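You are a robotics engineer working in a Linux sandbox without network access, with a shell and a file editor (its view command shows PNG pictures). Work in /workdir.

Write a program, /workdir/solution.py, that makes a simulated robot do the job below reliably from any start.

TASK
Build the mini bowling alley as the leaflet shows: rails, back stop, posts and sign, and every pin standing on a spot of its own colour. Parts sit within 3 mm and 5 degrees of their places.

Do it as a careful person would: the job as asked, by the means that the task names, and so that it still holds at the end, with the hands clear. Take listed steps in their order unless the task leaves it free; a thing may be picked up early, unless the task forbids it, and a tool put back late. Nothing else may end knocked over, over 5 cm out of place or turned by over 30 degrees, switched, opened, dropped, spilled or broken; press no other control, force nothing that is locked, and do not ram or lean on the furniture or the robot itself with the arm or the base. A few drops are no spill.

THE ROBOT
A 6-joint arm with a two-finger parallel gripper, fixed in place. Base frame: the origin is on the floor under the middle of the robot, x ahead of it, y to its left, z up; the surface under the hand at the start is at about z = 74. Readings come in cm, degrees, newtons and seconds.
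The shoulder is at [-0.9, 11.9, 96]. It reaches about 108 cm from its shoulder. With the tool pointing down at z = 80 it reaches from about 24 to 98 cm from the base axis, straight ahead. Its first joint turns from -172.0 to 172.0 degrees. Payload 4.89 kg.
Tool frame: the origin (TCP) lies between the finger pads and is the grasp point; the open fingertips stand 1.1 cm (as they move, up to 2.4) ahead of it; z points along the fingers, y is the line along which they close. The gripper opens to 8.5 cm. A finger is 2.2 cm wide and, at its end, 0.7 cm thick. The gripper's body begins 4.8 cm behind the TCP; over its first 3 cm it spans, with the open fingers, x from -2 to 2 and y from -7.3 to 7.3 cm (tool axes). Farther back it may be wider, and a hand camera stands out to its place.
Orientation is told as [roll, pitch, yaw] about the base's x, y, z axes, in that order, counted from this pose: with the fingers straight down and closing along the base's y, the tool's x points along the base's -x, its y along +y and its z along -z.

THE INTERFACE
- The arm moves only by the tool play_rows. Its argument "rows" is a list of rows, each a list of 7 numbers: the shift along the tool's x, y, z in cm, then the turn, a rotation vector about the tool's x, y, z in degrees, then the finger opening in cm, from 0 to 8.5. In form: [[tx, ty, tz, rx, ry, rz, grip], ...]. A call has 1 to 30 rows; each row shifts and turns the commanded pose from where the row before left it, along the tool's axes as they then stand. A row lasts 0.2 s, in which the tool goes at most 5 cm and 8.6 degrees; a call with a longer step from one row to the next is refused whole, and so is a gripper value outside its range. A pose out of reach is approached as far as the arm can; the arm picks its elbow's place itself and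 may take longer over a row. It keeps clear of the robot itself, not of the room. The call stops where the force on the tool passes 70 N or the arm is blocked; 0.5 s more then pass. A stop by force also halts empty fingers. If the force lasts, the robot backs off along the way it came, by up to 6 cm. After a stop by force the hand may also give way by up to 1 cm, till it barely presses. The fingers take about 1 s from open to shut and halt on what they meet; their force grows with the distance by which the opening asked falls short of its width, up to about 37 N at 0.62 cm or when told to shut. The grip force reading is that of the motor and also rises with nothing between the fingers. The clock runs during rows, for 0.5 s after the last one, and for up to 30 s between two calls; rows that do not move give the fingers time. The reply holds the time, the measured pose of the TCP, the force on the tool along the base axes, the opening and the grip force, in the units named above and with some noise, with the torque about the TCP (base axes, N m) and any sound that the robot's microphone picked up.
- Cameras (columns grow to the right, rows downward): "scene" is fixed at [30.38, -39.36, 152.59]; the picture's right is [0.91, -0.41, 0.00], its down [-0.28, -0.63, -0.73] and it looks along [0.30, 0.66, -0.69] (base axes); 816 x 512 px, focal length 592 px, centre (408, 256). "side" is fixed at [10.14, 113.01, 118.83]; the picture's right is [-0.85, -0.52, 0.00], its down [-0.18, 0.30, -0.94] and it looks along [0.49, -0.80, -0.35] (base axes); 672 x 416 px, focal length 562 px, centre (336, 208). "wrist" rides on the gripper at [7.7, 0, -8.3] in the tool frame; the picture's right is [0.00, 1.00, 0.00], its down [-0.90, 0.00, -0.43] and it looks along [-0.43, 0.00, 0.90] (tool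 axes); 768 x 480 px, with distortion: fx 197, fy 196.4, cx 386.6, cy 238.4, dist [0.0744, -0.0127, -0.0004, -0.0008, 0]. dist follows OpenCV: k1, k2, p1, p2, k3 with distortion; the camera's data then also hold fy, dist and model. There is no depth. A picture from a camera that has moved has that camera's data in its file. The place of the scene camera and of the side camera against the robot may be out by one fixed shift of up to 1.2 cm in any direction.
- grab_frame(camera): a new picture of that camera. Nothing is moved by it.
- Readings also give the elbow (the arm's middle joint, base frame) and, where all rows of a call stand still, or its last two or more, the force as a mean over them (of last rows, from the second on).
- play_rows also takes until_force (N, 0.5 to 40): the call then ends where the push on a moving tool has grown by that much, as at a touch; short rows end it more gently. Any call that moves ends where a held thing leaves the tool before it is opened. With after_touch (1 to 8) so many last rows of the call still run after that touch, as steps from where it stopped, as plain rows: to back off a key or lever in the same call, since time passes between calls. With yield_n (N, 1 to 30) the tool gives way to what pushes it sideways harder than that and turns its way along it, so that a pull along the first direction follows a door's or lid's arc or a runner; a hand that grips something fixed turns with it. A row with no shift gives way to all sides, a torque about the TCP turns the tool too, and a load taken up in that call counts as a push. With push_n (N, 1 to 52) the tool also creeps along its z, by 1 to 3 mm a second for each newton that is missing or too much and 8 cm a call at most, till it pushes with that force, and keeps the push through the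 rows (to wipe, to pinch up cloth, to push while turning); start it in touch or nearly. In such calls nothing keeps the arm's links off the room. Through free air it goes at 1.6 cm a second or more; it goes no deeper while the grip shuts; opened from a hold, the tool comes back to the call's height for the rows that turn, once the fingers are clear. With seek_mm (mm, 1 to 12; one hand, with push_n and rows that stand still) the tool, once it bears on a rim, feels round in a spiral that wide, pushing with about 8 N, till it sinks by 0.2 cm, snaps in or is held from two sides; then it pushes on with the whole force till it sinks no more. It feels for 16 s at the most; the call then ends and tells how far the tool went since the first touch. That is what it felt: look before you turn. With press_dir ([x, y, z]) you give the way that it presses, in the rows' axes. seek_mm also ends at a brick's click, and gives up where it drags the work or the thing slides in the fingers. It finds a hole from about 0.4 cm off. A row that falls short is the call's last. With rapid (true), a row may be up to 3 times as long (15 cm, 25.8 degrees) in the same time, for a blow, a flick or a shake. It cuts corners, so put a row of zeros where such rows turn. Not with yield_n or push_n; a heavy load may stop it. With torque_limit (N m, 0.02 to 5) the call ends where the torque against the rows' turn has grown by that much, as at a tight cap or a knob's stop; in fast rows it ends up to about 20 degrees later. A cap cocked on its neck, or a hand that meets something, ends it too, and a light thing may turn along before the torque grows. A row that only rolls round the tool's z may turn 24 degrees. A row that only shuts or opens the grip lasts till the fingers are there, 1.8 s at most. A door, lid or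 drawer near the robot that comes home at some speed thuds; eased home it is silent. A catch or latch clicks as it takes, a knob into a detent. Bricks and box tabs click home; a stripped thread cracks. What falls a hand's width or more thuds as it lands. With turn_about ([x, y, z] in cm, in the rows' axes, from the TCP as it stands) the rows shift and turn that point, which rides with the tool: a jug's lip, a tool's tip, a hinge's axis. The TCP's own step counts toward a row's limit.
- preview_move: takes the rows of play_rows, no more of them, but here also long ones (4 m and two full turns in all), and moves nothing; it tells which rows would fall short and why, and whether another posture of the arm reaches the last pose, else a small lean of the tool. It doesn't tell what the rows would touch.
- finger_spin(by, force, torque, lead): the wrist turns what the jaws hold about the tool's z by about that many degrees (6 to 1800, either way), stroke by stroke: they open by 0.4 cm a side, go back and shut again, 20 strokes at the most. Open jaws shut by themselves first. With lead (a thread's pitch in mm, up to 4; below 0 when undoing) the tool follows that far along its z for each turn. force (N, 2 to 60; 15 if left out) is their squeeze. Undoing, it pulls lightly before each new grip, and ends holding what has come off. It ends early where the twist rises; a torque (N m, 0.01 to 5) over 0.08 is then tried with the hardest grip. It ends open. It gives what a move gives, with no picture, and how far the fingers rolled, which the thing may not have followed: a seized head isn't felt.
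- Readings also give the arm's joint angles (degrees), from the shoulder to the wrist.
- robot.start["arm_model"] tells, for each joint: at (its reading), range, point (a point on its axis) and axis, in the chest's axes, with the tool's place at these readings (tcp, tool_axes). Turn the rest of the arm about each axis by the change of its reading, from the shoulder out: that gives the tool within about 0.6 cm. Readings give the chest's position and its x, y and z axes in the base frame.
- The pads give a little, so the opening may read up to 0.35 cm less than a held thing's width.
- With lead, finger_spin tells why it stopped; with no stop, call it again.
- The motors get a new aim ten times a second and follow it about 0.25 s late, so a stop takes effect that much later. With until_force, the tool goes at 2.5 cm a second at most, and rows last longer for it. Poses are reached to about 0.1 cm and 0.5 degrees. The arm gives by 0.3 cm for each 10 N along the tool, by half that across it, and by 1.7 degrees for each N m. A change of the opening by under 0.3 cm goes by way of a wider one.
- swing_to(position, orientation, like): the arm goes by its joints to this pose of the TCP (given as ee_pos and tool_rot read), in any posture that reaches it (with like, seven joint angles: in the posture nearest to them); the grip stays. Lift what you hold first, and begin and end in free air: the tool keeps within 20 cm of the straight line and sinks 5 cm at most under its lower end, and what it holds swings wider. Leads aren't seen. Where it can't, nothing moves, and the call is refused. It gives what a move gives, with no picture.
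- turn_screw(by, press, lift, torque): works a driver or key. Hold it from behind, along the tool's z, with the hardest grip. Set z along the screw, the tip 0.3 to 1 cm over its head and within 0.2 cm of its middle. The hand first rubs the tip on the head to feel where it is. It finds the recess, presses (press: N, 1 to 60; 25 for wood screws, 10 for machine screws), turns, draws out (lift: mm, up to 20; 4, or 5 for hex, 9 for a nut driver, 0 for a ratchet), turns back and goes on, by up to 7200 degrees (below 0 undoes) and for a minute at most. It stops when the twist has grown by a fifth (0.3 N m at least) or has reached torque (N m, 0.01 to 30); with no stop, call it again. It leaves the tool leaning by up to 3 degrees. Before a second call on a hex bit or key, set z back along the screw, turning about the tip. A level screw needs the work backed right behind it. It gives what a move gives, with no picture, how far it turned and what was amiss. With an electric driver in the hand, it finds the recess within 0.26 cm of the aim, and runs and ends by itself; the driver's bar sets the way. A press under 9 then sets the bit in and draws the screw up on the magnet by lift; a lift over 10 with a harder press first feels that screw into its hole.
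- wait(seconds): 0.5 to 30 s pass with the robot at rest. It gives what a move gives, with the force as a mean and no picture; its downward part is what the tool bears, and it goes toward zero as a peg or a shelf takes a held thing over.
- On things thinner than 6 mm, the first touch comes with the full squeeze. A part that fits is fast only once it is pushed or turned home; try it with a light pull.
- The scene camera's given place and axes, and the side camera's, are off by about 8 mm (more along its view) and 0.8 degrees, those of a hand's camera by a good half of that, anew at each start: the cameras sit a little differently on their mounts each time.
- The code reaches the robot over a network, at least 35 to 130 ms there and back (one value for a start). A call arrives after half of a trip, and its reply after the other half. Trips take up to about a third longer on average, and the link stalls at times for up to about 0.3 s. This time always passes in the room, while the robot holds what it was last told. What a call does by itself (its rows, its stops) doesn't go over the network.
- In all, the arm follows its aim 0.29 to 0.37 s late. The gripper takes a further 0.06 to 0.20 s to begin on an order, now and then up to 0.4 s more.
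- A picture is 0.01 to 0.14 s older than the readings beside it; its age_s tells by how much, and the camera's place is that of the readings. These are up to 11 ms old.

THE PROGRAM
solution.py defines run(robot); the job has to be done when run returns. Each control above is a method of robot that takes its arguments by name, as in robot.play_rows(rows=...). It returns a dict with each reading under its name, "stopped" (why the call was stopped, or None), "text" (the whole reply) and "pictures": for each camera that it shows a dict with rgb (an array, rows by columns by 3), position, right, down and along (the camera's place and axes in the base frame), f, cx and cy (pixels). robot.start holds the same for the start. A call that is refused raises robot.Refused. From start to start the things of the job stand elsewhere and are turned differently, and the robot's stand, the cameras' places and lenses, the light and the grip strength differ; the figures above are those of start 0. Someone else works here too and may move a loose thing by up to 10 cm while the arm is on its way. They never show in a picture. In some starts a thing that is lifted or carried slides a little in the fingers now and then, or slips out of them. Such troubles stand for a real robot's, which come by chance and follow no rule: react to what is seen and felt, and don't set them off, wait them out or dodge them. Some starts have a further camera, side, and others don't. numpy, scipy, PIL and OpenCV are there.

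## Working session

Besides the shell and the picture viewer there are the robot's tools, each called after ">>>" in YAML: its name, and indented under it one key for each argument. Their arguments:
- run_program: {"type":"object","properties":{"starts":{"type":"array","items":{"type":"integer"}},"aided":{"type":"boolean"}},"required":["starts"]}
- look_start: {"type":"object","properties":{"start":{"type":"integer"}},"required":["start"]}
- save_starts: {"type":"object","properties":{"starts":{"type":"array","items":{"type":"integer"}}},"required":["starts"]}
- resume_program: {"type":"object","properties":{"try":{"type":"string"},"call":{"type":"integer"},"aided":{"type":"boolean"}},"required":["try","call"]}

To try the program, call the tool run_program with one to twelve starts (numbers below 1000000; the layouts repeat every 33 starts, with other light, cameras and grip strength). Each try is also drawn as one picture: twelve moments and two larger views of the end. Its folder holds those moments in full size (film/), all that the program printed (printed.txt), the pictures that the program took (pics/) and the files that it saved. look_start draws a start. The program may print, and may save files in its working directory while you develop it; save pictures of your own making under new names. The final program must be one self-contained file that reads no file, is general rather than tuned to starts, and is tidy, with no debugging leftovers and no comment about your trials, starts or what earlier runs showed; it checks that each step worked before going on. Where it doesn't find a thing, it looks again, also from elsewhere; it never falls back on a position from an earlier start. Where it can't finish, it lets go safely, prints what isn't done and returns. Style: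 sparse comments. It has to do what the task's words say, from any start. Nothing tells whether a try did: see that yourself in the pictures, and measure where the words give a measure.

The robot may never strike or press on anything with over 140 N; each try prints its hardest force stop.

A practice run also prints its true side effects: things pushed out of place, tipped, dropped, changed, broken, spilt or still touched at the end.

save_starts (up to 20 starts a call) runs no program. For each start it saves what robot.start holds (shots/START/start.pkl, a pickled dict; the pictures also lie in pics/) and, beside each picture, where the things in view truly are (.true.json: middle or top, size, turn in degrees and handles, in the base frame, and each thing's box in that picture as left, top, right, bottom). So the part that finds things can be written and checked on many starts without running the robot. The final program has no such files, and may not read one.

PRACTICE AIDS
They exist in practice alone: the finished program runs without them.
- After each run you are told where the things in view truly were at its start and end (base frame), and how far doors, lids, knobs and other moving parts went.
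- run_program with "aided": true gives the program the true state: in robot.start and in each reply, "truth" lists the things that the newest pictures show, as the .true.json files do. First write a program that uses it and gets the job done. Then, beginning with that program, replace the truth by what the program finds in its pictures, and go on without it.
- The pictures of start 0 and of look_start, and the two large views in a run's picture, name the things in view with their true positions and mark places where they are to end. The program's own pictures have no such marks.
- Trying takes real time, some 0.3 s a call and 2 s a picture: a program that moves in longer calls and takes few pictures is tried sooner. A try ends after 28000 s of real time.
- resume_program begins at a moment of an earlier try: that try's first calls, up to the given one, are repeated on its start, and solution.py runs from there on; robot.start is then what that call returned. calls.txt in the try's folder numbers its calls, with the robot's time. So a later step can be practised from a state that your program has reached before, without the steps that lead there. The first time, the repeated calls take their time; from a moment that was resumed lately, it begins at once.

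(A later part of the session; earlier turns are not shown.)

```bash
cd /workdir && cat p/60_room.py; sed -n 1,250p p/70_job.py
```

```text
# ---------------------------------------------------------------- getting about

class Room:
    """Knows what stands on the table, and takes the hand about without touching it."""

    def __init__(self, robot):
        self.arm = Arm(robot)
        self.kin = self.arm.kin
        self.lane, self.things, self.fixtures, self.racks, self.misses = None, [], [], [], []
        self.held = self.grip = self.gauge = self.origin = self.first_sight = None

    def fence_off(self, views, leaflet, half):
        """Keeps the hand off the leaflet, its stand, and the wall and the sill behind them."""
        level = Pose(leaflet.p, axes(Z, leaflet.x))
        low, high = (find_stand_end(views, level, side * half) for side in (-1, 1))
        self.fixtures = [Solid(leaflet, (-half, 0, 6), (half, 25, 40)), Solid(level, (low, 3, 0), (high, 30, STAND_HEIGHT)),
                         Solid(level, (-200, 24, 0), (200, 99, 99)), Solid(level, (-200, 21, 28), (200, 99, 99))]

    @property
    def furniture(self):
        return self.fixtures + [Solid(self.lane, *box) for box in LANE_BOXES if self.lane]

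    def clearance(self, p, R, opening, floor, target=None):
        """The least gap, at each of these poses of the tool, between the hand with its load and all else.

        The fingers may touch the target, and they alone may come down to a floor below the mat.
        """
        balls = hand_balls(opening)
        if self.held:
            load = self.held.kind.balls()
            balls = np.r_[balls, np.c_[self.grip.local(load[:, :3]), load[:, 3]]]
        points = np.concatenate([p[..., None, :] + balls[:, :3] @ np.swapaxes(R, -1, -2), self.kin.solve(p, R)[3]], -2)
        gaps = points[..., 2] - max(floor, MAT)
        gaps[..., :FINGER_BALLS] = points[..., :FINGER_BALLS, 2] - floor
        solids = [(solid, 0) for solid in self.furniture + self.racks]
        for thing in self.things:
            if thing is not self.held:
                solids += [(solid, FINGER_BALLS * (thing is target)) for solid in thing.kind.solids(thing.pose)]
        for solid, first in solids:
            if solid.distance(p).min() < 32:
                gaps[..., first:] = np.minimum(gaps[..., first:], solid.distance(points[..., first:, :]))
        return (gaps - np.r_[balls[:, 3], 6, 6, 6]).min(-1)

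    def rate(self, tools, backs, opening, floor=MAT, target=None):
        """How much room the hand has on its straight way in to each pose, from `back` beside it; -inf out of reach."""
        p, R = np.array([tool.p for tool in tools]), np.array([tool.R for tool in tools])
        p = p[:, None] + np.reshape(backs, (-1, 1, 3)) * np.array([0, 0.12, 0.3, 0.6, 1])[:, None]
        R = np.broadcast_to(R[:, None], p.shape + (3,))
        rooms = np.full(len(p), -np.inf)
        within = self.kin.spare(p, R).min(1) > 0.3
        if within.any():
            rooms[within] = self.clearance(p[within], R[within], opening, floor, target).min(1)
        return rooms

    def ways(self, start, goal):
        yield [goal]
        for pull, rise in itertools.product((0, 8, 18), (0, 5, 11, 20)):
            height = max(start.p[2], goal.p[2]) + rise
            yield [end.moved((height - end.p[2]) * Z - pull * self.outward(end.p)) for end in (start, goal)] + [goal]

    def outward(self, point):
        return unit((point - self.kin.base) * [1, 1, 0])

    def travel(self, goal):
        start, options = self.arm.aim, []
        opening = self.arm.opening if self.held else max(self.arm.opening, self.arm.grip)
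        for way in self.ways(start, goal):
            legs = [self.kin.between(a, b, int(norm(b.p - a.p) / 1.5 + self.kin.between(a, b, 1)[2] / 5) + 1)
                    for a, b in zip([start] + way, way)]
            p, R = np.concatenate([[start.p]] + [leg[0] for leg in legs]), np.concatenate([[start.R]] + [leg[1] for leg in legs])
            if self.kin.spare(p, R)[1:].min() < -0.5:
                continue
            gaps = self.clearance(p, R, opening, TABLE + 5)
            wanted = np.minimum(gaps[0] + 0.08 * norm(p - start.p), gaps[-1] + 0.08 * norm(p - goal.p))
            options.append(((gaps - np.minimum(wanted, 1.8)).min(), way))
            if options[-1][0] > -0.15:
                break
        shortfall, way = max(options, key=lambda option: option[0], default=(-np.inf, None))
        if shortfall < -1.2:
            raise Trouble('no free way for the hand')
        self.go(*way, step=3.0 if self.held else 4.5)

    def go(self, *goals, step=2.0):
        if not self.arm.move(*goals, step=step):
            raise Trouble(f'a move was stopped: {self.arm.stopped}')

    def station(self, eye, points, facings=np.arange(0, 360, 30), leans=(0, 20, 40), pulls=np.arange(0, 33, 3)):
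        """A pose of the tool that puts the camera at or near `eye` with these points in the open, or None."""
        mount, out = self.arm.mount, self.outward(eye)
        turns = [turn(lean * np.cross(out, Z)) @ axes(-Z, -heading(facing)) for lean in leans for facing in facings]
        wide, tall = (1.0, 0.4) if np.ndim(points) == 1 else (1.55, 0.55)
        for pull in pulls:
            tools = [Pose(eye - pull * out - R @ mount.p, R) for R in turns]
            sights = np.array([(tool @ mount).local(np.atleast_2d(points)) for tool in tools])
            across, down = sights[..., :2].T / np.maximum(sights[..., 2].T, 1e-3)
            fine = ((np.abs(across) < wide) & (np.abs(down + 0.4) < tall)).all(0)
            fine &= self.rate(tools, 0 * Z, self.arm.grip, TABLE + 5) > 1.5
            if fine.any():
                return min(itertools.compress(tools, fine),
                           key=lambda tool: self.kin.between(self.arm.aim, tool, 1)[2] + 4 * angle_between(tool.z, -Z))

    def pictures(self, sights, **options):
        """Views from as many of these (eye, point) pairs as can be reached."""
        views = []
        for eye, point in sights:
            tool = self.station(eye, point, **options)
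            if tool:
                self.travel(tool)
                views.append(self.arm.picture())
        return views

    def look_round(self, point, count=4, height=24):
        first = bearing(self.arm.aim.p - point)
        return self.pictures([(point + 10 * heading(first + 360 * i / count) + height * Z, point) for i in range(count)])

    def follow_lane(self, views):
        """Takes up any shift of the board, which lies loose, with all that is built on it."""
        lane, hub = track_lane(views, self.lane), self.lane.at(SPOTS.mean(0))
        for view in sorted(views, key=lambda view: norm(view.pose.p - hub))[:2]:
            if not lane:
                score, guess = search_lane(view, hub, 22, 0.3)
                lane = score > 0.3 and track_lane(views, guess)
        if lane and (norm(lane.at(SPOTS) - self.lane.at(SPOTS)).max() > 0.08 or angle_between(lane.x, self.lane.x) > 0.3):
            for thing in self.things:
                if thing.place:
                    thing.pose = lane @ self.lane.inverse() @ thing.pose
            self.lane = lane
        return bool(lane)


# ---------------------------------------------------------------- the job

class Place:
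    def __init__(self, name, kind, at, yaw=0):
        self.name, self.kind, self.pose = name, kind, Pose(at, turn(yaw * Z))


Pick = namedtuple('Pick', 'room tool back opening grip hold')
SIDES = ((-1, 'left'), (1, 'right'))
RAIL_PLACES = [Place(f'{name} rail', RAIL, (side * GROOVE_X, GROOVE_MIDDLE, -GROOVE_DEPTH), 90) for side, name in SIDES[::-1]]
BACK_PLACE = Place('back stop', BACK_STOP, (0, SLOT_Y, 0))
POST_PLACES = [Place(f'{name} post', POST, (side * HOLE_X, HOLE_Y, 0)) for side, name in SIDES]
SIGN_PLACE = Place('sign', SIGN, (0, HOLE_Y, POST.length - SLEEVE_DEPTH))
PIN_PLACES = [Place(f'{colour} pin on spot {i + 1}', PINS[colour], SPOTS[i]) for i, colour in enumerate(SPOT_COLOURS)]
STAGES = [RAIL_PLACES, [BACK_PLACE], POST_PLACES, [SIGN_PLACE], PIN_PLACES[:7], PIN_PLACES[7:]]
PARKING = np.array([(0, 11, 0), (-4.5, 16, 0), (4.5, 16, 0), (-4.5, 7, 0), (4.5, 7, 0)])
# Edges to lean a panel on, as (a point of the edge, the direction away from it, its height over the floor there).
PROPS = {RAIL: [((-11, y, 0), -X, LANE_RISE) for y in (0, -7, 7)],
         BACK_STOP: [((-GROOVE_X - 0.15, 15, 2.2), -X, LANE_RISE + 2.2), ((0, -21.3, HOLE_DEPTH), -Y, 4.4)]}


class Job(Room):
    def build(self):
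        self.find_lane()
        for stage in STAGES:
            self.work_on(stage)
        for _ in range(3):
            self.inspect()
            if not any(map(self.empty, STAGES)):
                break
            for stage in STAGES:
                self.work_on(stage)

    def empty(self, places):
        return [place for place in places if not any(thing.place is place for thing in self.things)]

    def loose(self, kind):
        return [thing for thing in self.things if thing.kind is kind and not thing.place]

    def work_on(self, stage):
        kind = stage[0].kind
        if self.empty({BACK_STOP: RAIL_PLACES, SIGN: POST_PLACES}.get(kind, [])):
            return
        step = self.set_post if kind is POST else self.set_pin if isinstance(kind, Rod) else self.set_panel
        setbacks = 0
        if stage is STAGES[4] and self.empty(stage):
            self.look_at_lane()
        for _ in range(6 * len(stage)):
            if not self.empty(stage) or setbacks > 3 + len(stage) // 2:
                break
            try:
                step(self.empty(stage))
            except Trouble as trouble:
                print(f'{kind.name if len(stage) < 3 else "pin"}: {trouble}')
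                setbacks += 1
                self.let_go()
                self.look_again(kind, setbacks)

    # ---- looking

    def find_lane(self):
        """Finds the lane, fits the camera's place on the hand to it, and surveys the table."""
        middle = np.r_[self.kin.base[:2] + [25, 0], TABLE + LANE_RISE]
        views = [View(picture) for picture in self.arm.robot.start['pictures'].values()]
        score, lane = max((search_lane(view, middle, 90, 0.6) for view in views), key=lambda found: found[0])
        for direction in (0, 35, 70, -35, -70):
            if score > 0.42:
                break
            point = np.r_[self.kin.base[:2], middle[2]] + 58 * heading(direction)
            for view in self.pictures([(point + 38 * Z, point)]):
                score, lane = search_lane(view, point, 60, 0.5)
        if score <= 0.42:
            raise Trouble('the lane is not in sight')
        views, lanes = [], []
        for facing, back, height, lean in ((0, 0, 24, 0), (-85, 7, 21, 22), (-85, -5, 21, -18), (0, 7, 21, 22),
                                           (85, -5, 21, -18), (85, 7, 21, 22)):
            hub = lane.at(SPOTS.mean(0))
            ahead = heading(bearing(self.outward(hub)) + facing)
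            R = turn(lean * np.cross(ahead, Z)) @ axes(-Z, -ahead)
            tool = Pose(hub + height * Z - back * ahead - R @ self.arm.mount.p, R)
            if self.kin.spare(tool.p, R) > 0:
                self.travel(tool)
                view = self.arm.picture()
                score, found = search_lane(view, hub, 16, 0.25)
                if score > 0.42:
                    lane = found
                    views.append(view)
                    lanes.append(lane)
        self.calibrate(views, lanes)
        self.go(self.arm.aim.moved((TABLE + 22 - self.arm.aim.p[2]) * Z))
        survey = self.sweep(0)
        self.calibrate(views + survey, [self.lane] * len(views + survey))
        leaflet = find_leaflet(survey)
        if leaflet:
            self.fence_off(survey, *leaflet)
        self.take_stock(survey)
        if len(self.things) < sum(map(len, STAGES)):
            self.take_stock(self.sweep(1), upset=True)

    def calibrate(self, views, lanes):
        fitted = views and calibrate(views, lanes, self.arm.mount)
        if not fitted:
            raise Trouble('the spots could not be measured')
        self.arm.mount, self.lane = fitted

    def sweep(self, variant):
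        """Pictures of all the table round the lane; each variant takes them from other places."""
        columns = np.array([-8, 4, 16]) - 7 * (variant % 3)
        rows = np.arange(-48, 53, 14) + 7 * (variant % 2)
        rows = rows if self.lane.local(self.arm.aim.p)[1] < 0 else rows[::-1]
        points = self.lane.at([(x, y, 0) for i, y in enumerate(rows) for x in columns[::1 if i % 2 else -1]])
        facings = bearing(self.lane.y) + np.array([0, 180])
        return self.pictures([(point + 28 * Z, point) for point in points], facings=facings, leans=(0,)) \
            if variant == 0 else self.pictures([(point + 30 * Z, point) for point in points])

    def take_stock(self, views, upset=False):
        """Finds anew all that is not yet in its place."""
        self.things = update_pins(views, self.lane, self.lane, TABLE_PATCH,
                                  [thing for thing in self.things if thing.place or thing.kind in PINS.values()])
        speckle = self.empty(RAIL_PLACES + [BACK_PLACE]) and Volume(views, View.speckle, self.lane, TABLE_PATCH)
        for places in filter(None, map(self.empty, STAGES[:2])):
            wanted = places[0].kind, len(places), self.things
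            self.things += find_fallen(views, speckle, self.lane, *wanted) if upset else find_standing(speckle, *wanted)
        del speckle
        if self.empty([SIGN_PLACE]):
            self.things += find_sign(views, self.lane, TABLE_PATCH)
        wood = Volume(views, lambda view: paint(view.chroma, 'wood'), self.lane, TABLE_PATCH)
        self.things += find_posts(views, wood, self.lane, len(self.empty(POST_PLACES)), self.things, self.furniture)
        if not self.empty(RAIL_PLACES):
            self.racks = find_racks(wood, self.furniture + [solid for thing in self.things for solid in thing.kind.solids(thing.pose)])

    def look_again(self, kind, setbacks):
        if kind in PINS.values():
            self.look_at_pins(np.r_[self.arm.aim.p[:2], TABLE + 4])
            if self.racks and sum(thing.kind in PINS.values() for thing in self.things) == len(SPOTS):
                return
        views = self.sweep(setbacks)
        self.follow_lane(views)
        self.take_stock(views, upset=True)

    def look_at_lane(self):
        hub = self.lane.at(SPOTS.mean(0))
        for eye in ((0, 6, 24), (0, 14, 26), (-6, 8, 30)):
            if self.follow_lane(self.pictures([(hub + self.lane.R @ eye, hub)])):
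                return

    def look_at_pins(self, point):
        views = self.look_round(point)
        if views:
            self.follow_lane(views)
            self.things = update_pins(views, self.lane, Pose(point), (50, 50), self.things)
            self.judge_pins()

    def judge_pins(self):
        for pin in self.things:
            if pin.kind in PINS.values():
                foot = self.lane.local(pin.pose.p)
                homes = [place for place in PIN_PLACES if place.kind is pin.kind and norm((foot - place.pose.p)[:2]) < 0.2]
                pin.place = homes[0] if homes and angle_between(pin.pose.z, Z) < 4 else None

    def look_at_panel(self, panel):
        """Measures a panel from places straight over its top edge. Returns whether it showed there."""
        kind, views, taken = panel.kind, [], 0
        if askew(panel.pose):
            views = self.look_round(panel.middle, 4, 21)
            self.follow_lane(views)
            panel.pose, support = kind.fit_face(views, panel.pose) if views else (panel.pose, 0)
            if askew(panel.pose) or support < FACE_PROOF:
                return support > FACE_PROOF
            views = []
        for i, height in enumerate(np.repeat(np.arange(11 + kind.half / 2.4, 32, 3), 2)):
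            below = panel.pose.at(kind.top(kind.holds[0] / 3) + (4.5 if i % 2 else -4.5) * X)
            facings = bearing(panel.pose.y) + np.add.outer([0, 180], [0, 15, -15]).ravel()
            ends = panel.pose.at(kind.top(kind.ends + [-1, 1]))
            for view in self.pictures([(below + height * Z, ends)], facings=facings, leans=(0, 15), pulls=(0,)):
                self.follow_lane([view])
                taken, pose = taken + 1, kind.line_up(view, panel.pose, (1.0, 0.5))
                if pose:
                    panel.pose = pose
                    views += [view] if abs(pose.local(view.pose.p)[1]) < 0.9 else []
            pose = len(views) > 1 and kind.locate(views, panel.pose)
            if pose:
                panel.pose = pose
                return True
            if taken - len(views) > 2:
                break
        return False

    def look_at_post(self, post):
        views = self.look_round(post.middle, 3)
        post.pose, support = fit_at_rest(views, post, 0.05 if post.upright else 0.6)
        post.rechecked = True
        if support < 0.25 or has_gone(views, post):
            raise Trouble('it does not show where it was')
        if not post.upright:
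            ends = []
            for post.pose in (post.pose, post.pose @ Pose(POST.length * Z, turn(180 * X))):
                ends.append((max(pick.room for pick in self.rod_picks(post) if pick.grip.z[2] < -0.4), post.pose))
            post.pose = max(ends, key=lambda end: end[0])[1]

    def look_at_load(self):
        """Measures how the held thing sits in the fingers, and returns its pose."""
        view = self.arm.picture()
        self.follow_lane([view])
        pose = self.held.kind.locate_held(view, self.load, self.grip.at(PAD), self.first_sight)
        if pose:
            self.grip = pose.inverse() @ self.arm.pose
        return self.load

    @property
    def load(self):
        return self.arm.pose @ self.grip.inverse()

    def inspect(self):
        """Takes as not done whatever has left its place. The back stop tells of the rails, and the sign of the posts."""
        for panel in [thing for thing in self.things if thing.place in (BACK_PLACE, SIGN_PLACE)]:
            pose = panel.pose
            if not self.look_at_panel(panel):
                panel.pose = pose
            elif not self.seated(panel, panel.place):
                panel.place = None
        self.look_at_pins(self.lane.at(SPOTS.mean(0) + 3 * Y + 4 * Z))

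    # ---- taking and letting go

    def take(self, thing, way, back, gauge, lift, grazing=False):
        """Goes in from `back` beside these poses of the tool, grips the thing where it is `gauge` thick, and lifts it."""
        tool, opening, self.gauge = way[-1], self.arm.grip, gauge
        self.travel(way[0].moved(back))
        reached = self.arm.move(*way, step=0.5, force=6)
        if grazing and norm(self.arm.pose.p - tool.p) < 0.5:
            if reached:
                self.arm.move(tool @ Pose(0.3 * Z), step=0.2, force=4)
            reached = self.arm.move(self.arm.aim @ Pose(0.12 * Z))
        if reached:
            met = thing.pose.inverse() @ self.arm.pose
            self.arm.hand(0)
        if not reached or not self.gripping:
            self.misses.append(way[0])
            self.arm.hand(opening)
            self.go(self.arm.aim.moved(back))
            raise Trouble('it was not between the fingers' if reached else 'the hand met something on its way in')
        meant = thing.pose.inverse() @ tool
        self.held, self.origin, thing.place = thing, self.arm.aim, None
        self.grip = Pose(met.p - meant.y * meant.local(met.p)[1], meant.R @ turn(rotvec_of(meant.R.T @ met.R) * Y))
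        self.first_sight = self.arm.picture(), self.load
        if lift:
            self.go(self.arm.aim.moved(lift * Z), step=1.2)
```

```bash
cd /workdir && sed -n 251,623p p/70_job.py
```

```text
    @property
    def gripping(self):
        return abs(self.arm.opening - self.gauge) < 0.36

    def lower(self, goal, force, gentle=1.0):
        """Lowers the load till it bears, slowly over the last stretch. Returns how far above the goal it stopped."""
        if self.arm.aim.p[2] < goal.p[2] + gentle or self.arm.move(goal.moved(gentle * Z), step=0.5, force=force):
            self.arm.move(goal.moved(-0.5 * Z), step=0.2, force=force)
        if not self.gripping:
            raise Trouble('it slipped out')
        return self.arm.pose.p[2] - goal.p[2]

    def release(self, back, margin=1.7):
        thing, self.held = self.held, None
        thing.pose = self.load
        self.arm.hand(min(self.gauge + margin, 8.5))
        self.go(self.arm.aim.moved(back), step=1.5)

    def let_go(self):
        """Puts back what the hand still holds, and draws the hand clear."""
        self.arm.play(np.zeros((2, 6)))
        if self.held and self.gripping:
            try:
                self.go(self.arm.aim.moved(4 * Z))
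                self.travel(self.origin.moved(6 * Z))
                self.lower(self.origin, 6)
            except Trouble:
                self.arm.move(self.arm.aim.moved(-20 * Z), force=5)
            self.release(-4 * self.arm.aim.z)
        elif self.held:
            self.things.remove(self.held)
            self.held = None
        self.arm.move(self.arm.aim.moved(max(TABLE + 14 - self.arm.aim.p[2], 0) * Z), force=10)

    def best_setting(self, poses, grip, rise, opening):
        """Of these poses for a thing, the one that leaves the hand most room, as (room, pose)."""
        held, self.held = self.held, None
        others, self.things = self.things, [thing for thing in self.things if thing is not held]
        tools = [pose @ grip for pose in poses]
        rooms = np.minimum(self.rate(tools, rise * Z, opening), self.rate(tools, [-5 * tool.z for tool in tools], opening))
        self.held, self.things = held, others
        turning = [self.kin.between(self.arm.aim, tool, 1)[2] for tool in tools]
        best = np.argmax(np.minimum(rooms, 1.2) - np.array(turning) / 1000)
        return rooms[best], poses[best]

    # ---- rails, back stop and sign

    def targets(self, panel, place):
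        """Where a panel may go next, in the lane's frame: to its place, or, if it lies flat, to lean on an edge."""
        if panel.kind is SIGN or not panel.kind.flat(panel.pose):
            return [place.pose @ Pose(R=turn(yaw * Z)) for yaw in ((0,) if panel.kind is RAIL else (0, 180))]
        poses = []
        for edge, away, height in PROPS[panel.kind]:
            up, normal = unit(0.84 * Z - away), unit(Z + 0.84 * away)
            R = axes(up, np.cross(normal, up) * np.sign(panel.pose.y[2]))
            poses.append(Pose(edge + 0.3 * normal - (height - 0.8) / up[2] * up, R))
        loose = [thing for thing in self.things if not thing.place and thing is not panel]
        return [pose for pose in poses if not any(map(Thing(panel.kind, self.lane @ pose).touches, loose))]

    def plan_panel(self, panel, place):
        """The best way to move a panel toward its place, as (merit, grip, its next pose in the lane's frame)."""
        options, flat = [(-np.inf, None, None)], panel.kind.flat(panel.pose)
        for grip, target in itertools.product(panel.kind.grips(panel.pose), self.targets(panel, place)):
            entry, goal = panel.pose @ grip.entry, self.lane @ target @ grip.tool
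            room = min(self.rate([entry], -6 * entry.z, grip.opening, TABLE, panel)[0] + 0.4 * flat,
                       *self.rate([goal, goal], [6 * Z, -5 * goal.z], min(grip.gauge + 1.5, 8.5), TABLE, panel) + 0.4 * flat)
            missed = sum(norm(miss.p - entry.p) < 1.2 for miss in self.misses)
            merit = min(room, 0.8) - self.kin.between(entry, goal, 1)[2] / 2000 + grip.liking - 0.2 * missed
            options.append((merit if room > -0.5 else -np.inf, grip, target))
        return max(options, key=lambda option: option[0])

    def set_panel(self, places):
        """One move toward filling these places: checks a panel that was just set, sets it true, or fetches one."""
        kind = places[0].kind
        pairs = [(panel, place) for place in places for panel in self.loose(kind)]
        near = [pair for pair in pairs if norm(self.offset(*pair).mean(0)) < 2.5 and not askew(pair[0].pose)]
        if not pairs:
            raise Trouble('not found')
        panel, place = near[0] if near else max(pairs[:len(self.loose(kind))],
                                                key=lambda pair: self.plan_panel(*pair)[0] + 2 * askew(pair[0].pose))
        if not self.look_at_panel(panel):
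            raise Trouble('it does not show where it was')
        fallen, flat, off = askew(panel.pose), kind.flat(panel.pose), self.offset(panel, place)
        if not fallen and self.seated(panel, place):
            panel.place = place
            return
        engaged = not fallen and np.abs(off[:, :2]).max() < 1.0 and off[:, 2].max() < kind.travel - 0.35
        _, grip, target = self.plan_panel(panel, place)
        if not grip:
            raise Trouble('no room for the hand')
        if engaged:
            goal = self.lane @ target
            panel.pose = goal @ Pose(goal.local(panel.pose.p) * [1, 0, 1])
        way = [panel.pose @ grip.entry]
        if fallen and not flat:
            panel.pose = panel.pose @ Pose(R=grip.entry.R @ grip.tool.R.T)
            way.append(panel.pose @ grip.tool)
        self.arm.grip = grip.opening
        self.take(panel, way, -4 * way[0].z, grip.gauge, lift=0 if engaged else 6, grazing=flat and kind is not SIGN)
        if flat and kind is not SIGN:
            return self.lean(target)
        if fallen and not flat:
            self.square_up()
        if not engaged:
            self.travel((self.lane @ target @ self.grip).moved((kind.travel + 3) * Z))
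        self.seat(target, engaged)
        self.release(-5 * self.arm.aim.z)

    def lean(self, target):
        """Leaves a panel, held by its two long edges, leaning so that its top edge can be gripped."""
        panel, goal = self.held, self.lane @ target @ self.grip
        self.travel(goal.moved(4 * Z))
        self.lower(goal.moved(0.5 * Z), 4)
        self.release(-5 * goal.z, margin=0.8)
        panel.pose = panel.pose.moved(-0.5 * Z)

    def square_up(self):
        """Presses the held panel's lower edge on the lane, which sets it level in the fingers and tells how deep it sits."""
        poses = [self.lane @ Pose((x, 1.5, 0.4), turn(yaw * Z)) for x in (0, -4.5, 4.5) for yaw in (90, -90)]
        pose = self.best_setting(self.free(self.held, poses) or poses, self.grip, 4, self.gauge + 1.7)[1]
        goal = (pose @ self.grip).moved(-0.4 * Z)
        self.travel(goal.moved(4 * Z))
        self.grip = self.grip.moved((self.lower(goal.moved(-1.5 * Z), 9, gentle=3.5) - 1.5) * Z)
        self.go(self.arm.aim.moved(3 * Z))
        self.first_sight = self.arm.picture(), self.load

    def seated(self, panel, place):
        off = self.offset(panel, place)
        return (np.abs(off.mean(0)) < panel.kind.slack).all() and (np.abs(off[:, 1:]) < (0.55, 0.45)).all()

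    def offset(self, panel, place):
        """How far the ends of a panel's top edge lie from where they belong, in the place's axes."""
        ends = panel.kind.top(panel.kind.ends)
        found = (self.lane @ place.pose).local(panel.pose.at(ends))
        return (found if panel.kind is RAIL else found[np.argsort(found[:, 0])]) - ends

    def seat(self, target, engaged):
        """Lets the held panel down into its place, and leaves it standing true there."""
        kind = self.held.kind
        load, shift = self.load if engaged else self.look_at_load(), 0.0
        for attempt in range(7):
            height = (self.lane @ target).local(load.p)[2] if engaged else kind.travel + 0.7
            goal = self.lane @ target @ Pose(shift * X) @ self.grip
            self.go(goal.moved(height * Z))
            self.lower(goal, kind.push * (1 + 0.7 * engaged), gentle=kind.travel + 0.4)
            load = self.look_at_load()
            if (self.lane @ target).local(load.at(self.grip.p * X))[2] > 0.33 and kind is not BACK_STOP:
                self.arm.feel_for_gap(10, 4)
                load = self.look_at_load()
            foot = (self.lane @ target).local(load.at([-kind.half * X, kind.half * X]))
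            along, _, height = foot.mean(0)
            if height < 0.25 and (foot[:, 2].max() < 0.45 or attempt > 1):
                self.go(self.lane @ target @ Pose([np.clip(along, -0.1, 0.1) * (kind is RAIL), 0, height]) @ self.grip)
                return
            engaged = kind is BACK_STOP and height < 2.0
            if not engaged:
                self.go(self.arm.aim.moved((kind.travel + 0.7 - foot[:, 2].min()) * Z))
                riding = foot[0, 2] - foot[1, 2]
                shift = shift + 0.15 * np.sign(riding) if abs(riding) > 0.4 and kind is RAIL else 0.1 * (attempt + 1) * (-1) ** attempt
        raise Trouble('it does not go in')

    # ---- posts and pins

    def rod_picks(self, rod):
        """The best way to take a rod for each place on it and each tilt of the hand from its axis."""
        kind, picks = rod.kind, []
        if rod.upright:
            frames = [rod.pose @ Pose(R=turn(yaw * Z)) for yaw in range(0, 360, 15)]
            holds, tilts = kind.holds[:1], (0, 15, 30, 45)
        else:
            frames = [Pose(rod.pose.p, axes(rod.pose.z, up * Z)) for up in (1, -1)]
            holds, tilts = kind.holds, (45, 55, 65, 90, 115, 130, 138)
        for hold, tilt in itertools.product(holds, dict.fromkeys(side * tilt for tilt in tilts for side in (1, -1))):
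            options = [(frame, frame @ kind.grip(hold, tilt)) for frame in frames]
            options = [(frame, tool) for frame, tool in options if tool.z[2] < -0.5]
            lowest = [tool.at([[-1.1, 0, 2.4], [1.1, 0, 2.4]])[:, 2].min() for _, tool in options]
            tools = [tool.moved(max(rod.floor + kind.radius / 5 - low, 0) * Z) for (_, tool), low in zip(options, lowest)]
            backs = [tool.z * max(TABLE + 12 - tool.p[2], 5) / tool.z[2] for tool in tools]
            turning = np.array([self.kin.between(self.arm.aim, tool, 1)[2] for tool in tools])
            found = []
            for margin in (1.8, 0.6):
                opening = kind.width(hold) + margin
                rooms = self.rate(tools, backs, opening, rod.floor - 1, rod) - 0.3 * (1.8 - margin)
                i = np.argmax(np.minimum(rooms, 1.2) - turning / 1000)
                found.append(Pick(rooms[i], tools[i], backs[i], opening, options[i][0].inverse() @ tools[i], hold))
                if rooms[i] > 0.7:
                    break
            picks.append(max(found, key=lambda pick: pick.room))
            if tilt == 0 and picks[-1].room > 0.9:
                break
        return picks

    def plan_rod(self, rod, picks, poses, least):
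        """The best way to bring a rod to one of these poses with that much room, as (merit, rod, pick, pose), or None."""
        poses, plans = self.free(rod, poses), []
        for pick in picks:
            by_head = pick.hold > rod.kind.length / 2
            fitting = [pose for pose in poses if (pose @ pick.grip).z[2] < -0.4 and (by_head or pose.z[2] < 0.5)]
            if pick.room >= least and fitting:
                self.held = rod
                room, pose = self.best_setting(fitting, pick.grip, 4, rod.kind.width(pick.hold) + 1.7)
                self.held = None
                if room >= max(least, 0.2):
                    merit = min(pick.room, 1.2) + min(room, 1.2) - angle_between(pick.grip.z, -Z) / 60 + by_head
                    plans.append((merit, rod, pick, pose))
        return max(plans, key=lambda plan: plan[0], default=None)

    def free(self, rod, poses):
        others = [thing for thing in self.things if thing is not rod]
        return [pose for pose in poses if not any(Thing(rod.kind, pose).touches(other) for other in others)]

    def standing(self, at):
        return [self.lane @ Pose(at, turn(yaw * Z)) for yaw in range(0, 360, 15)]

    def lying(self, kind):
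        """Poses on the lane from which a lying rod can be stood up."""
        poses = []
        for at, yaw in itertools.product(PARKING[:3], (90, 135, 45)):
            foot = at - kind.length / 2 * heading(yaw) + kind.radius * Z
            both = [self.lane @ Pose(foot, axes(heading(yaw), up * Z)) for up in (1, -1)]
            if any(pick.room > 0.4 and pick.hold == kind.holds[0] and pick.grip.z[2] < -0.4
                   for pick in self.rod_picks(Thing(kind, both[0]))):
                poses += both
        return poses

    def choose_move(self, places):
        """Plans a rod's move to its place, else to where it can be taken better, else that of one in its way."""
        wanted = [rod for kind in dict.fromkeys(place.kind for place in places) for rod in self.loose(kind)]
        if not wanted:
            raise Trouble('not found')
        picks = {}

        def best(rods, poses, least):
            picks.update({rod: self.rod_picks(rod) for rod in rods if rod not in picks})
            plans = [self.plan_rod(rod, picks[rod], poses(rod), least) for rod in rods]
            return max(filter(None, plans), key=lambda plan: plan[0], default=None)

        def park(rods, least):
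            rods = [rod for rod in rods if rod.moves < 3]
            for at in PARKING:
                plan = best(rods, lambda rod: self.standing(at), least)
                if plan:
                    return plan
            return best([rod for rod in rods if not rod.upright], lambda rod: self.lying(rod.kind), least)

        blockers = [thing for thing in self.things if isinstance(thing.kind, Rod) and thing not in wanted
                    and (thing.kind is not POST or not thing.place) and any(norm(thing.middle - rod.middle) < 11 for rod in wanted)]
        for least in (0.4, 0.0, -0.5):
            for kind in dict.fromkeys(place.kind for place in places):
                for place in places:
                    plan = place.kind is kind and best(self.loose(kind), lambda rod: self.standing(place.pose.p), least)
                    if plan:
                        return plan[1:], place
                plan = park(self.loose(kind), least)
                if plan:
                    return plan[1:], None
            plan = park([thing for thing in blockers if not thing.place or least < 0.4], least)
            if plan:
                return plan[1:], None
        raise Trouble('no room for the hand')

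    def take_rod(self, rod, pick, lift):
        """Checks from close by that the rod and its neighbours are as expected, and takes it."""
        tool, back, self.arm.grip = pick.tool, pick.back, pick.opening
        self.travel(tool.moved(back))
        view = self.arm.picture()
        pose, support = fit_at_rest([view], rod)
        near = [thing for thing in self.things if thing.kind in PINS.values() and norm(thing.middle - rod.middle) < 16]
        doubt = support < rod.kind.proof or norm(pose.p - rod.pose.p) > 0.9
        if doubt and has_gone([view], rod) or not rod.rechecked and (doubt or any(has_gone([view], thing, 0.25) for thing in near)):
            rod.rechecked = True
            raise Trouble('things are not as last seen')
        pose = rod.pose if doubt else pose
        tool = tool.moved(pose.at(pick.hold * Z) - rod.pose.at(pick.hold * Z))
        rod.pose = Pose(pose.p, axes(pose.z, np.cross(pose.z, tool.y)))
        rod.moves += 1
        tool = Pose(rod.pose.at(rod.pose.local(tool.p) * [1, 0, 1]), turn(swing(tool.y, -rod.pose.y)) @ tool.R)
        self.take(rod, [tool], back, rod.kind.width(pick.hold), lift)

    def put_rod(self, pose):
        """Stands or lays the held rod on the lane."""
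        rod, grip = self.held, self.grip
        if not rod.upright:
            self.travel((pose @ grip).moved(10 * Z))
            self.look_at_load()
            if angle_between(grip.z, self.grip.z) > 5:
                pose = self.other_setting(pose)
        target = self.lane.inverse() @ pose
        goal = pose @ self.grip
        self.travel(goal.moved(3 * Z))
        for attempt in range(5):
            short = self.lower(goal, 4, gentle=2.3)
            if not self.arm.stopped:
                self.lower(goal.moved(-1.5 * Z), 4)
            if short > 2:
                raise Trouble('something is in its way')
            if norm((self.load.p - pose.p)[:2]) < 0.11 or attempt == 4:
                break
            self.go(goal.moved((short + 0.8) * Z))
        self.release(-5 * self.arm.aim.z)
        rod.pose, rod.rechecked = self.lane @ target, False

    def other_setting(self, pose):
        """A pose at the same place, or else a free one, that suits the way the rod now sits in the fingers."""
        for at in [self.lane.local(pose.p) * [1, 1, 0], *PARKING]:
            poses = self.free(self.held, self.standing(at))
            room, pose = self.best_setting(poses, self.grip, 4, self.gauge + 1.7) if poses else (0, None)
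            if room > 0.2:
                return pose
        raise Trouble('it has turned in the fingers')

    def set_pin(self, places):
        (pin, pick, pose), place = self.choose_move(places)
        self.take_rod(pin, pick, lift=5)
        self.put_rod(pose)
        view = self.arm.picture()
        pose, support = fit_at_rest([view], pin, leeway=0.01)
        if support > pin.kind.proof:
            pin.pose = pose
            self.judge_pins()
        if pin.place is not place or support <= pin.kind.proof:
            self.look_at_pins(pin.middle)

    def set_post(self, places):
        for post in self.loose(POST):
            if not post.rechecked:
                self.look_at_post(post)
        (post, pick, pose), place = self.choose_move(places)
        self.take_rod(post, pick, lift=6)
        if not place:
            return self.put_rod(pose)
        # From the lane's side, the camera sees the post's foot against the mat.
        facing = max((self.lane @ Pose(place.pose.p, turn(yaw * Z)) for yaw in (90, -90)),
                     key=lambda pose: (pose @ self.grip).x @ self.lane.y)
        if self.best_setting([facing], self.grip, HOLE_DEPTH + 5, self.gauge + 1.7)[0] > 0.5:
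            pose = facing
        target = self.lane.inverse() @ pose
        for shifts in HOLE_SEARCH:
            self.travel((self.lane @ target @ self.grip).moved((HOLE_DEPTH + 5) * Z))
            self.look_at_load()
            for shift in shifts:
                goal = self.lane @ target @ Pose((*shift, 0)) @ self.grip
                if self.arm.aim.p[2] < goal.p[2] + HOLE_DEPTH + 3:
                    self.go(goal.moved((HOLE_DEPTH + 0.6) * Z))
                short = self.lower(goal.moved((HOLE_DEPTH - 0.8) * Z), 4, gentle=1.4) - 0.8
                if short < -0.6:
                    self.lower(goal, 10)
                    post.place = place
                    self.release(7 * Z)
                    post.pose = self.lane @ place.pose
                    return
                self.go(self.arm.aim.moved((0.6 - min(short, 0)) * Z))
                if short > 0.35:
                    self.grip = self.grip.moved(short * Z)
                    break
        raise Trouble('it does not go into its hole')


HOLE_SEARCH = [[(0, 0), (0, 0), (0, 0)], [(0, 0), (0.15, 0), (-0.15, 0)],
               [(0, 0), (0.15, 0.1), (-0.15, -0.1), (0.3, 0), (-0.3, 0), (-0.15, 0.1), (0.15, -0.1)],
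               [(x, y) for x in (0, 0.2, -0.2, 0.4, -0.4, 0.6, -0.6) for y in (0, 0.17, -0.17)]]


def run(robot):
    job = Job(robot)
    try:
        job.build()
    except (Trouble, robot.Refused) as trouble:
        print(f'Stopped: {trouble}')
    job.let_go()
    undone = [place.name for stage in STAGES for place in job.empty(stage)]
    print('Not done: ' + ', '.join(undone) if undone else 'The bowling alley is built.')
```

```bash
cd /workdir && cat t73.py; cat t61.py; cat ed.py; cat dev/drop.py dev/droppanels.py
```

```text
from t57 import *
V,L,m=load('027_start21',idx=range(174,202))
t=[t for v in V for t in v.truth or [] if 'rail' in t['name'] and t['tilt']>5][0]
q,s=RAIL.fit_face(V[:4],rolled(RAIL,Pose(),t['centre'],-88,-66))
W=V[:2]+seeing(V[4:],RAIL,q,2)
face=q.at(RAIL.top(np.linspace(-16.7,16.7,14))[:, None] * grid([1], [1], [0.25, 0.5, 0.75])[0])
for v in V[:4]+seeing(V[4:],RAIL,q,6):
    c=v.sample(v.chroma,face)[v.sees(face)]; e=RAIL.edges(v,q,0.35); print(v.index,np.median(c,0),'%.2f'%np.median(strength(c,'wood')),len(e[3]),e[3].sum(),(np.abs(e[2])<0.12)[e[3]].sum())
show(RAIL,W,q)
from t57 import *
import mock
def job_from(run,s,idx):
    j=mock.make_job(s,built=False)
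    if idx: V,L=case(run,idx)
    else:
        fs=sorted(glob.glob(f'runs/{run}/pics/*wrist.json')); L=j.lane; C=[frompic(f) for f in fs[1:7]]
        m,L=calibrate(C,[search_lane(v,L.at(SPOTS.mean(0)),16,0.25)[1] for v in C],M0); V=[frompic(f,m,2.0) for f in fs[34:58]]
    j.lane=L; j.follow_lane(V); return j,V
def report(j):
    for t in j.things:
        if isinstance(t.kind,Panel):
            place={RAIL:RAIL_PLACES[0],BACK_STOP:BACK_PLACE,SIGN:SIGN_PLACE}[t.kind]; t0=time.time()
            m,g,target=j.plan_panel(t,place)
            print('  ',t.kind.name,desc(t.kind,j.lane,t.pose),'merit %.2f'%m,g and 's %.1f slant %.0f tool %s open %.1f -> %s'%(g.tool.p[0],angle_between(g.entry.z,g.tool.z),(t.pose@g.entry).z@j.lane.R,g.opening,target.p),'%.1fs'%(time.time()-t0))
if __name__=='__main__':
  for run,s,idx in (('026_start14',14,range(73,97)),('026_start18',18,range(68,92)),('025_start6',6,None)):
    j,V=job_from(run,s,idx); t=time.time(); j.take_stock(V,upset=True); print(run,'%.0fs'%(time.time()-t),' '.join(t.kind.name[:2] for t in j.things)); report(j)
def sub(path, old, new, cnt=1):
    path='/workdir/'+path; s=open(path).read(); assert s.count(old)>=1, (path, old[:60]); open(path,'w').write(s.replace(old,new,cnt))
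def between(path, a, b, new):
    path='/workdir/'+path; s=open(path).read(); i=s.index(a); j=s.index(b,i) if b else len(s); open(path,'w').write(s[:i]+new+s[j:])
import random as _rnd
DROP = {'post': [0, 1], 'sign': [0], 'pin': [0, 3, 6, 8]}
_SEEN = {}; _LEFT = [None]; LIMIT[:] = [1700, 16]
_take0 = Job.take
def _take(j, thing, tool, back, gauge, lift, **k):
    key = 'pin' if thing.kind in PINS.values() else thing.kind.name
    n = len([t for t in j.things if t.place and (t.kind in PINS.values() if key == 'pin' else t.kind is thing.kind)])
    _LEFT[0] = None
    if lift and n in DROP.get(key, []) and (key, n) not in _SEEN:
        _SEEN[key, n] = 1; _LEFT[0] = _rnd.Random(int(j.lane.p[0] * 1e4) + len(_SEEN)).randint(3, 22)
    _take0(j, thing, tool, back, gauge, lift, **k)
Job.take = _take
_play0 = Arm.play
def _play(a, rows, **o):
    j = JOB[0]
    if _LEFT[0] is None or not j.held or a.grip > 0: return _play0(a, rows, **o)
    if len(rows) <= _LEFT[0] and not o:
        _LEFT[0] -= len(rows); return _play0(a, rows, **o)
    k = 0 if o else _LEFT[0]; _LEFT[0] = None
    rows = [[*map(float, r), 0.0 if i < k - 1 else j.gauge + 1.2] for i, r in enumerate(([] if o else list(rows[:k + 2])) + [np.zeros(6)] * 2)]
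    a.read(a.robot.play_rows(rows=rows)); say('DROP', j.held.kind.name, j.lane.local(a.pose.p))
    _play0(a, np.zeros((1, 6))); a.stopped = 'test drop'
Arm.play = _play
_ts = Job.take_stock
def _ts2(j, v, **k):
    _ts(j, v, **k)
    say('loose', [(t.kind.name[:2], j.lane.local(t.middle).round(1).tolist(), true_of(t.kind, t.pose)) for t in j.things if not t.place and not t.upright], 'racks', len(j.racks))
Job.take_stock = _ts2
DROP.clear(); DROP.update({'rail': [0, 1], 'back stop': [0]})
def _build(self):
    self.find_lane()
    for stage in STAGES[:2]:
        self.work_on(stage)
Job.build = _build
LIMIT[:] = 700, 8
```

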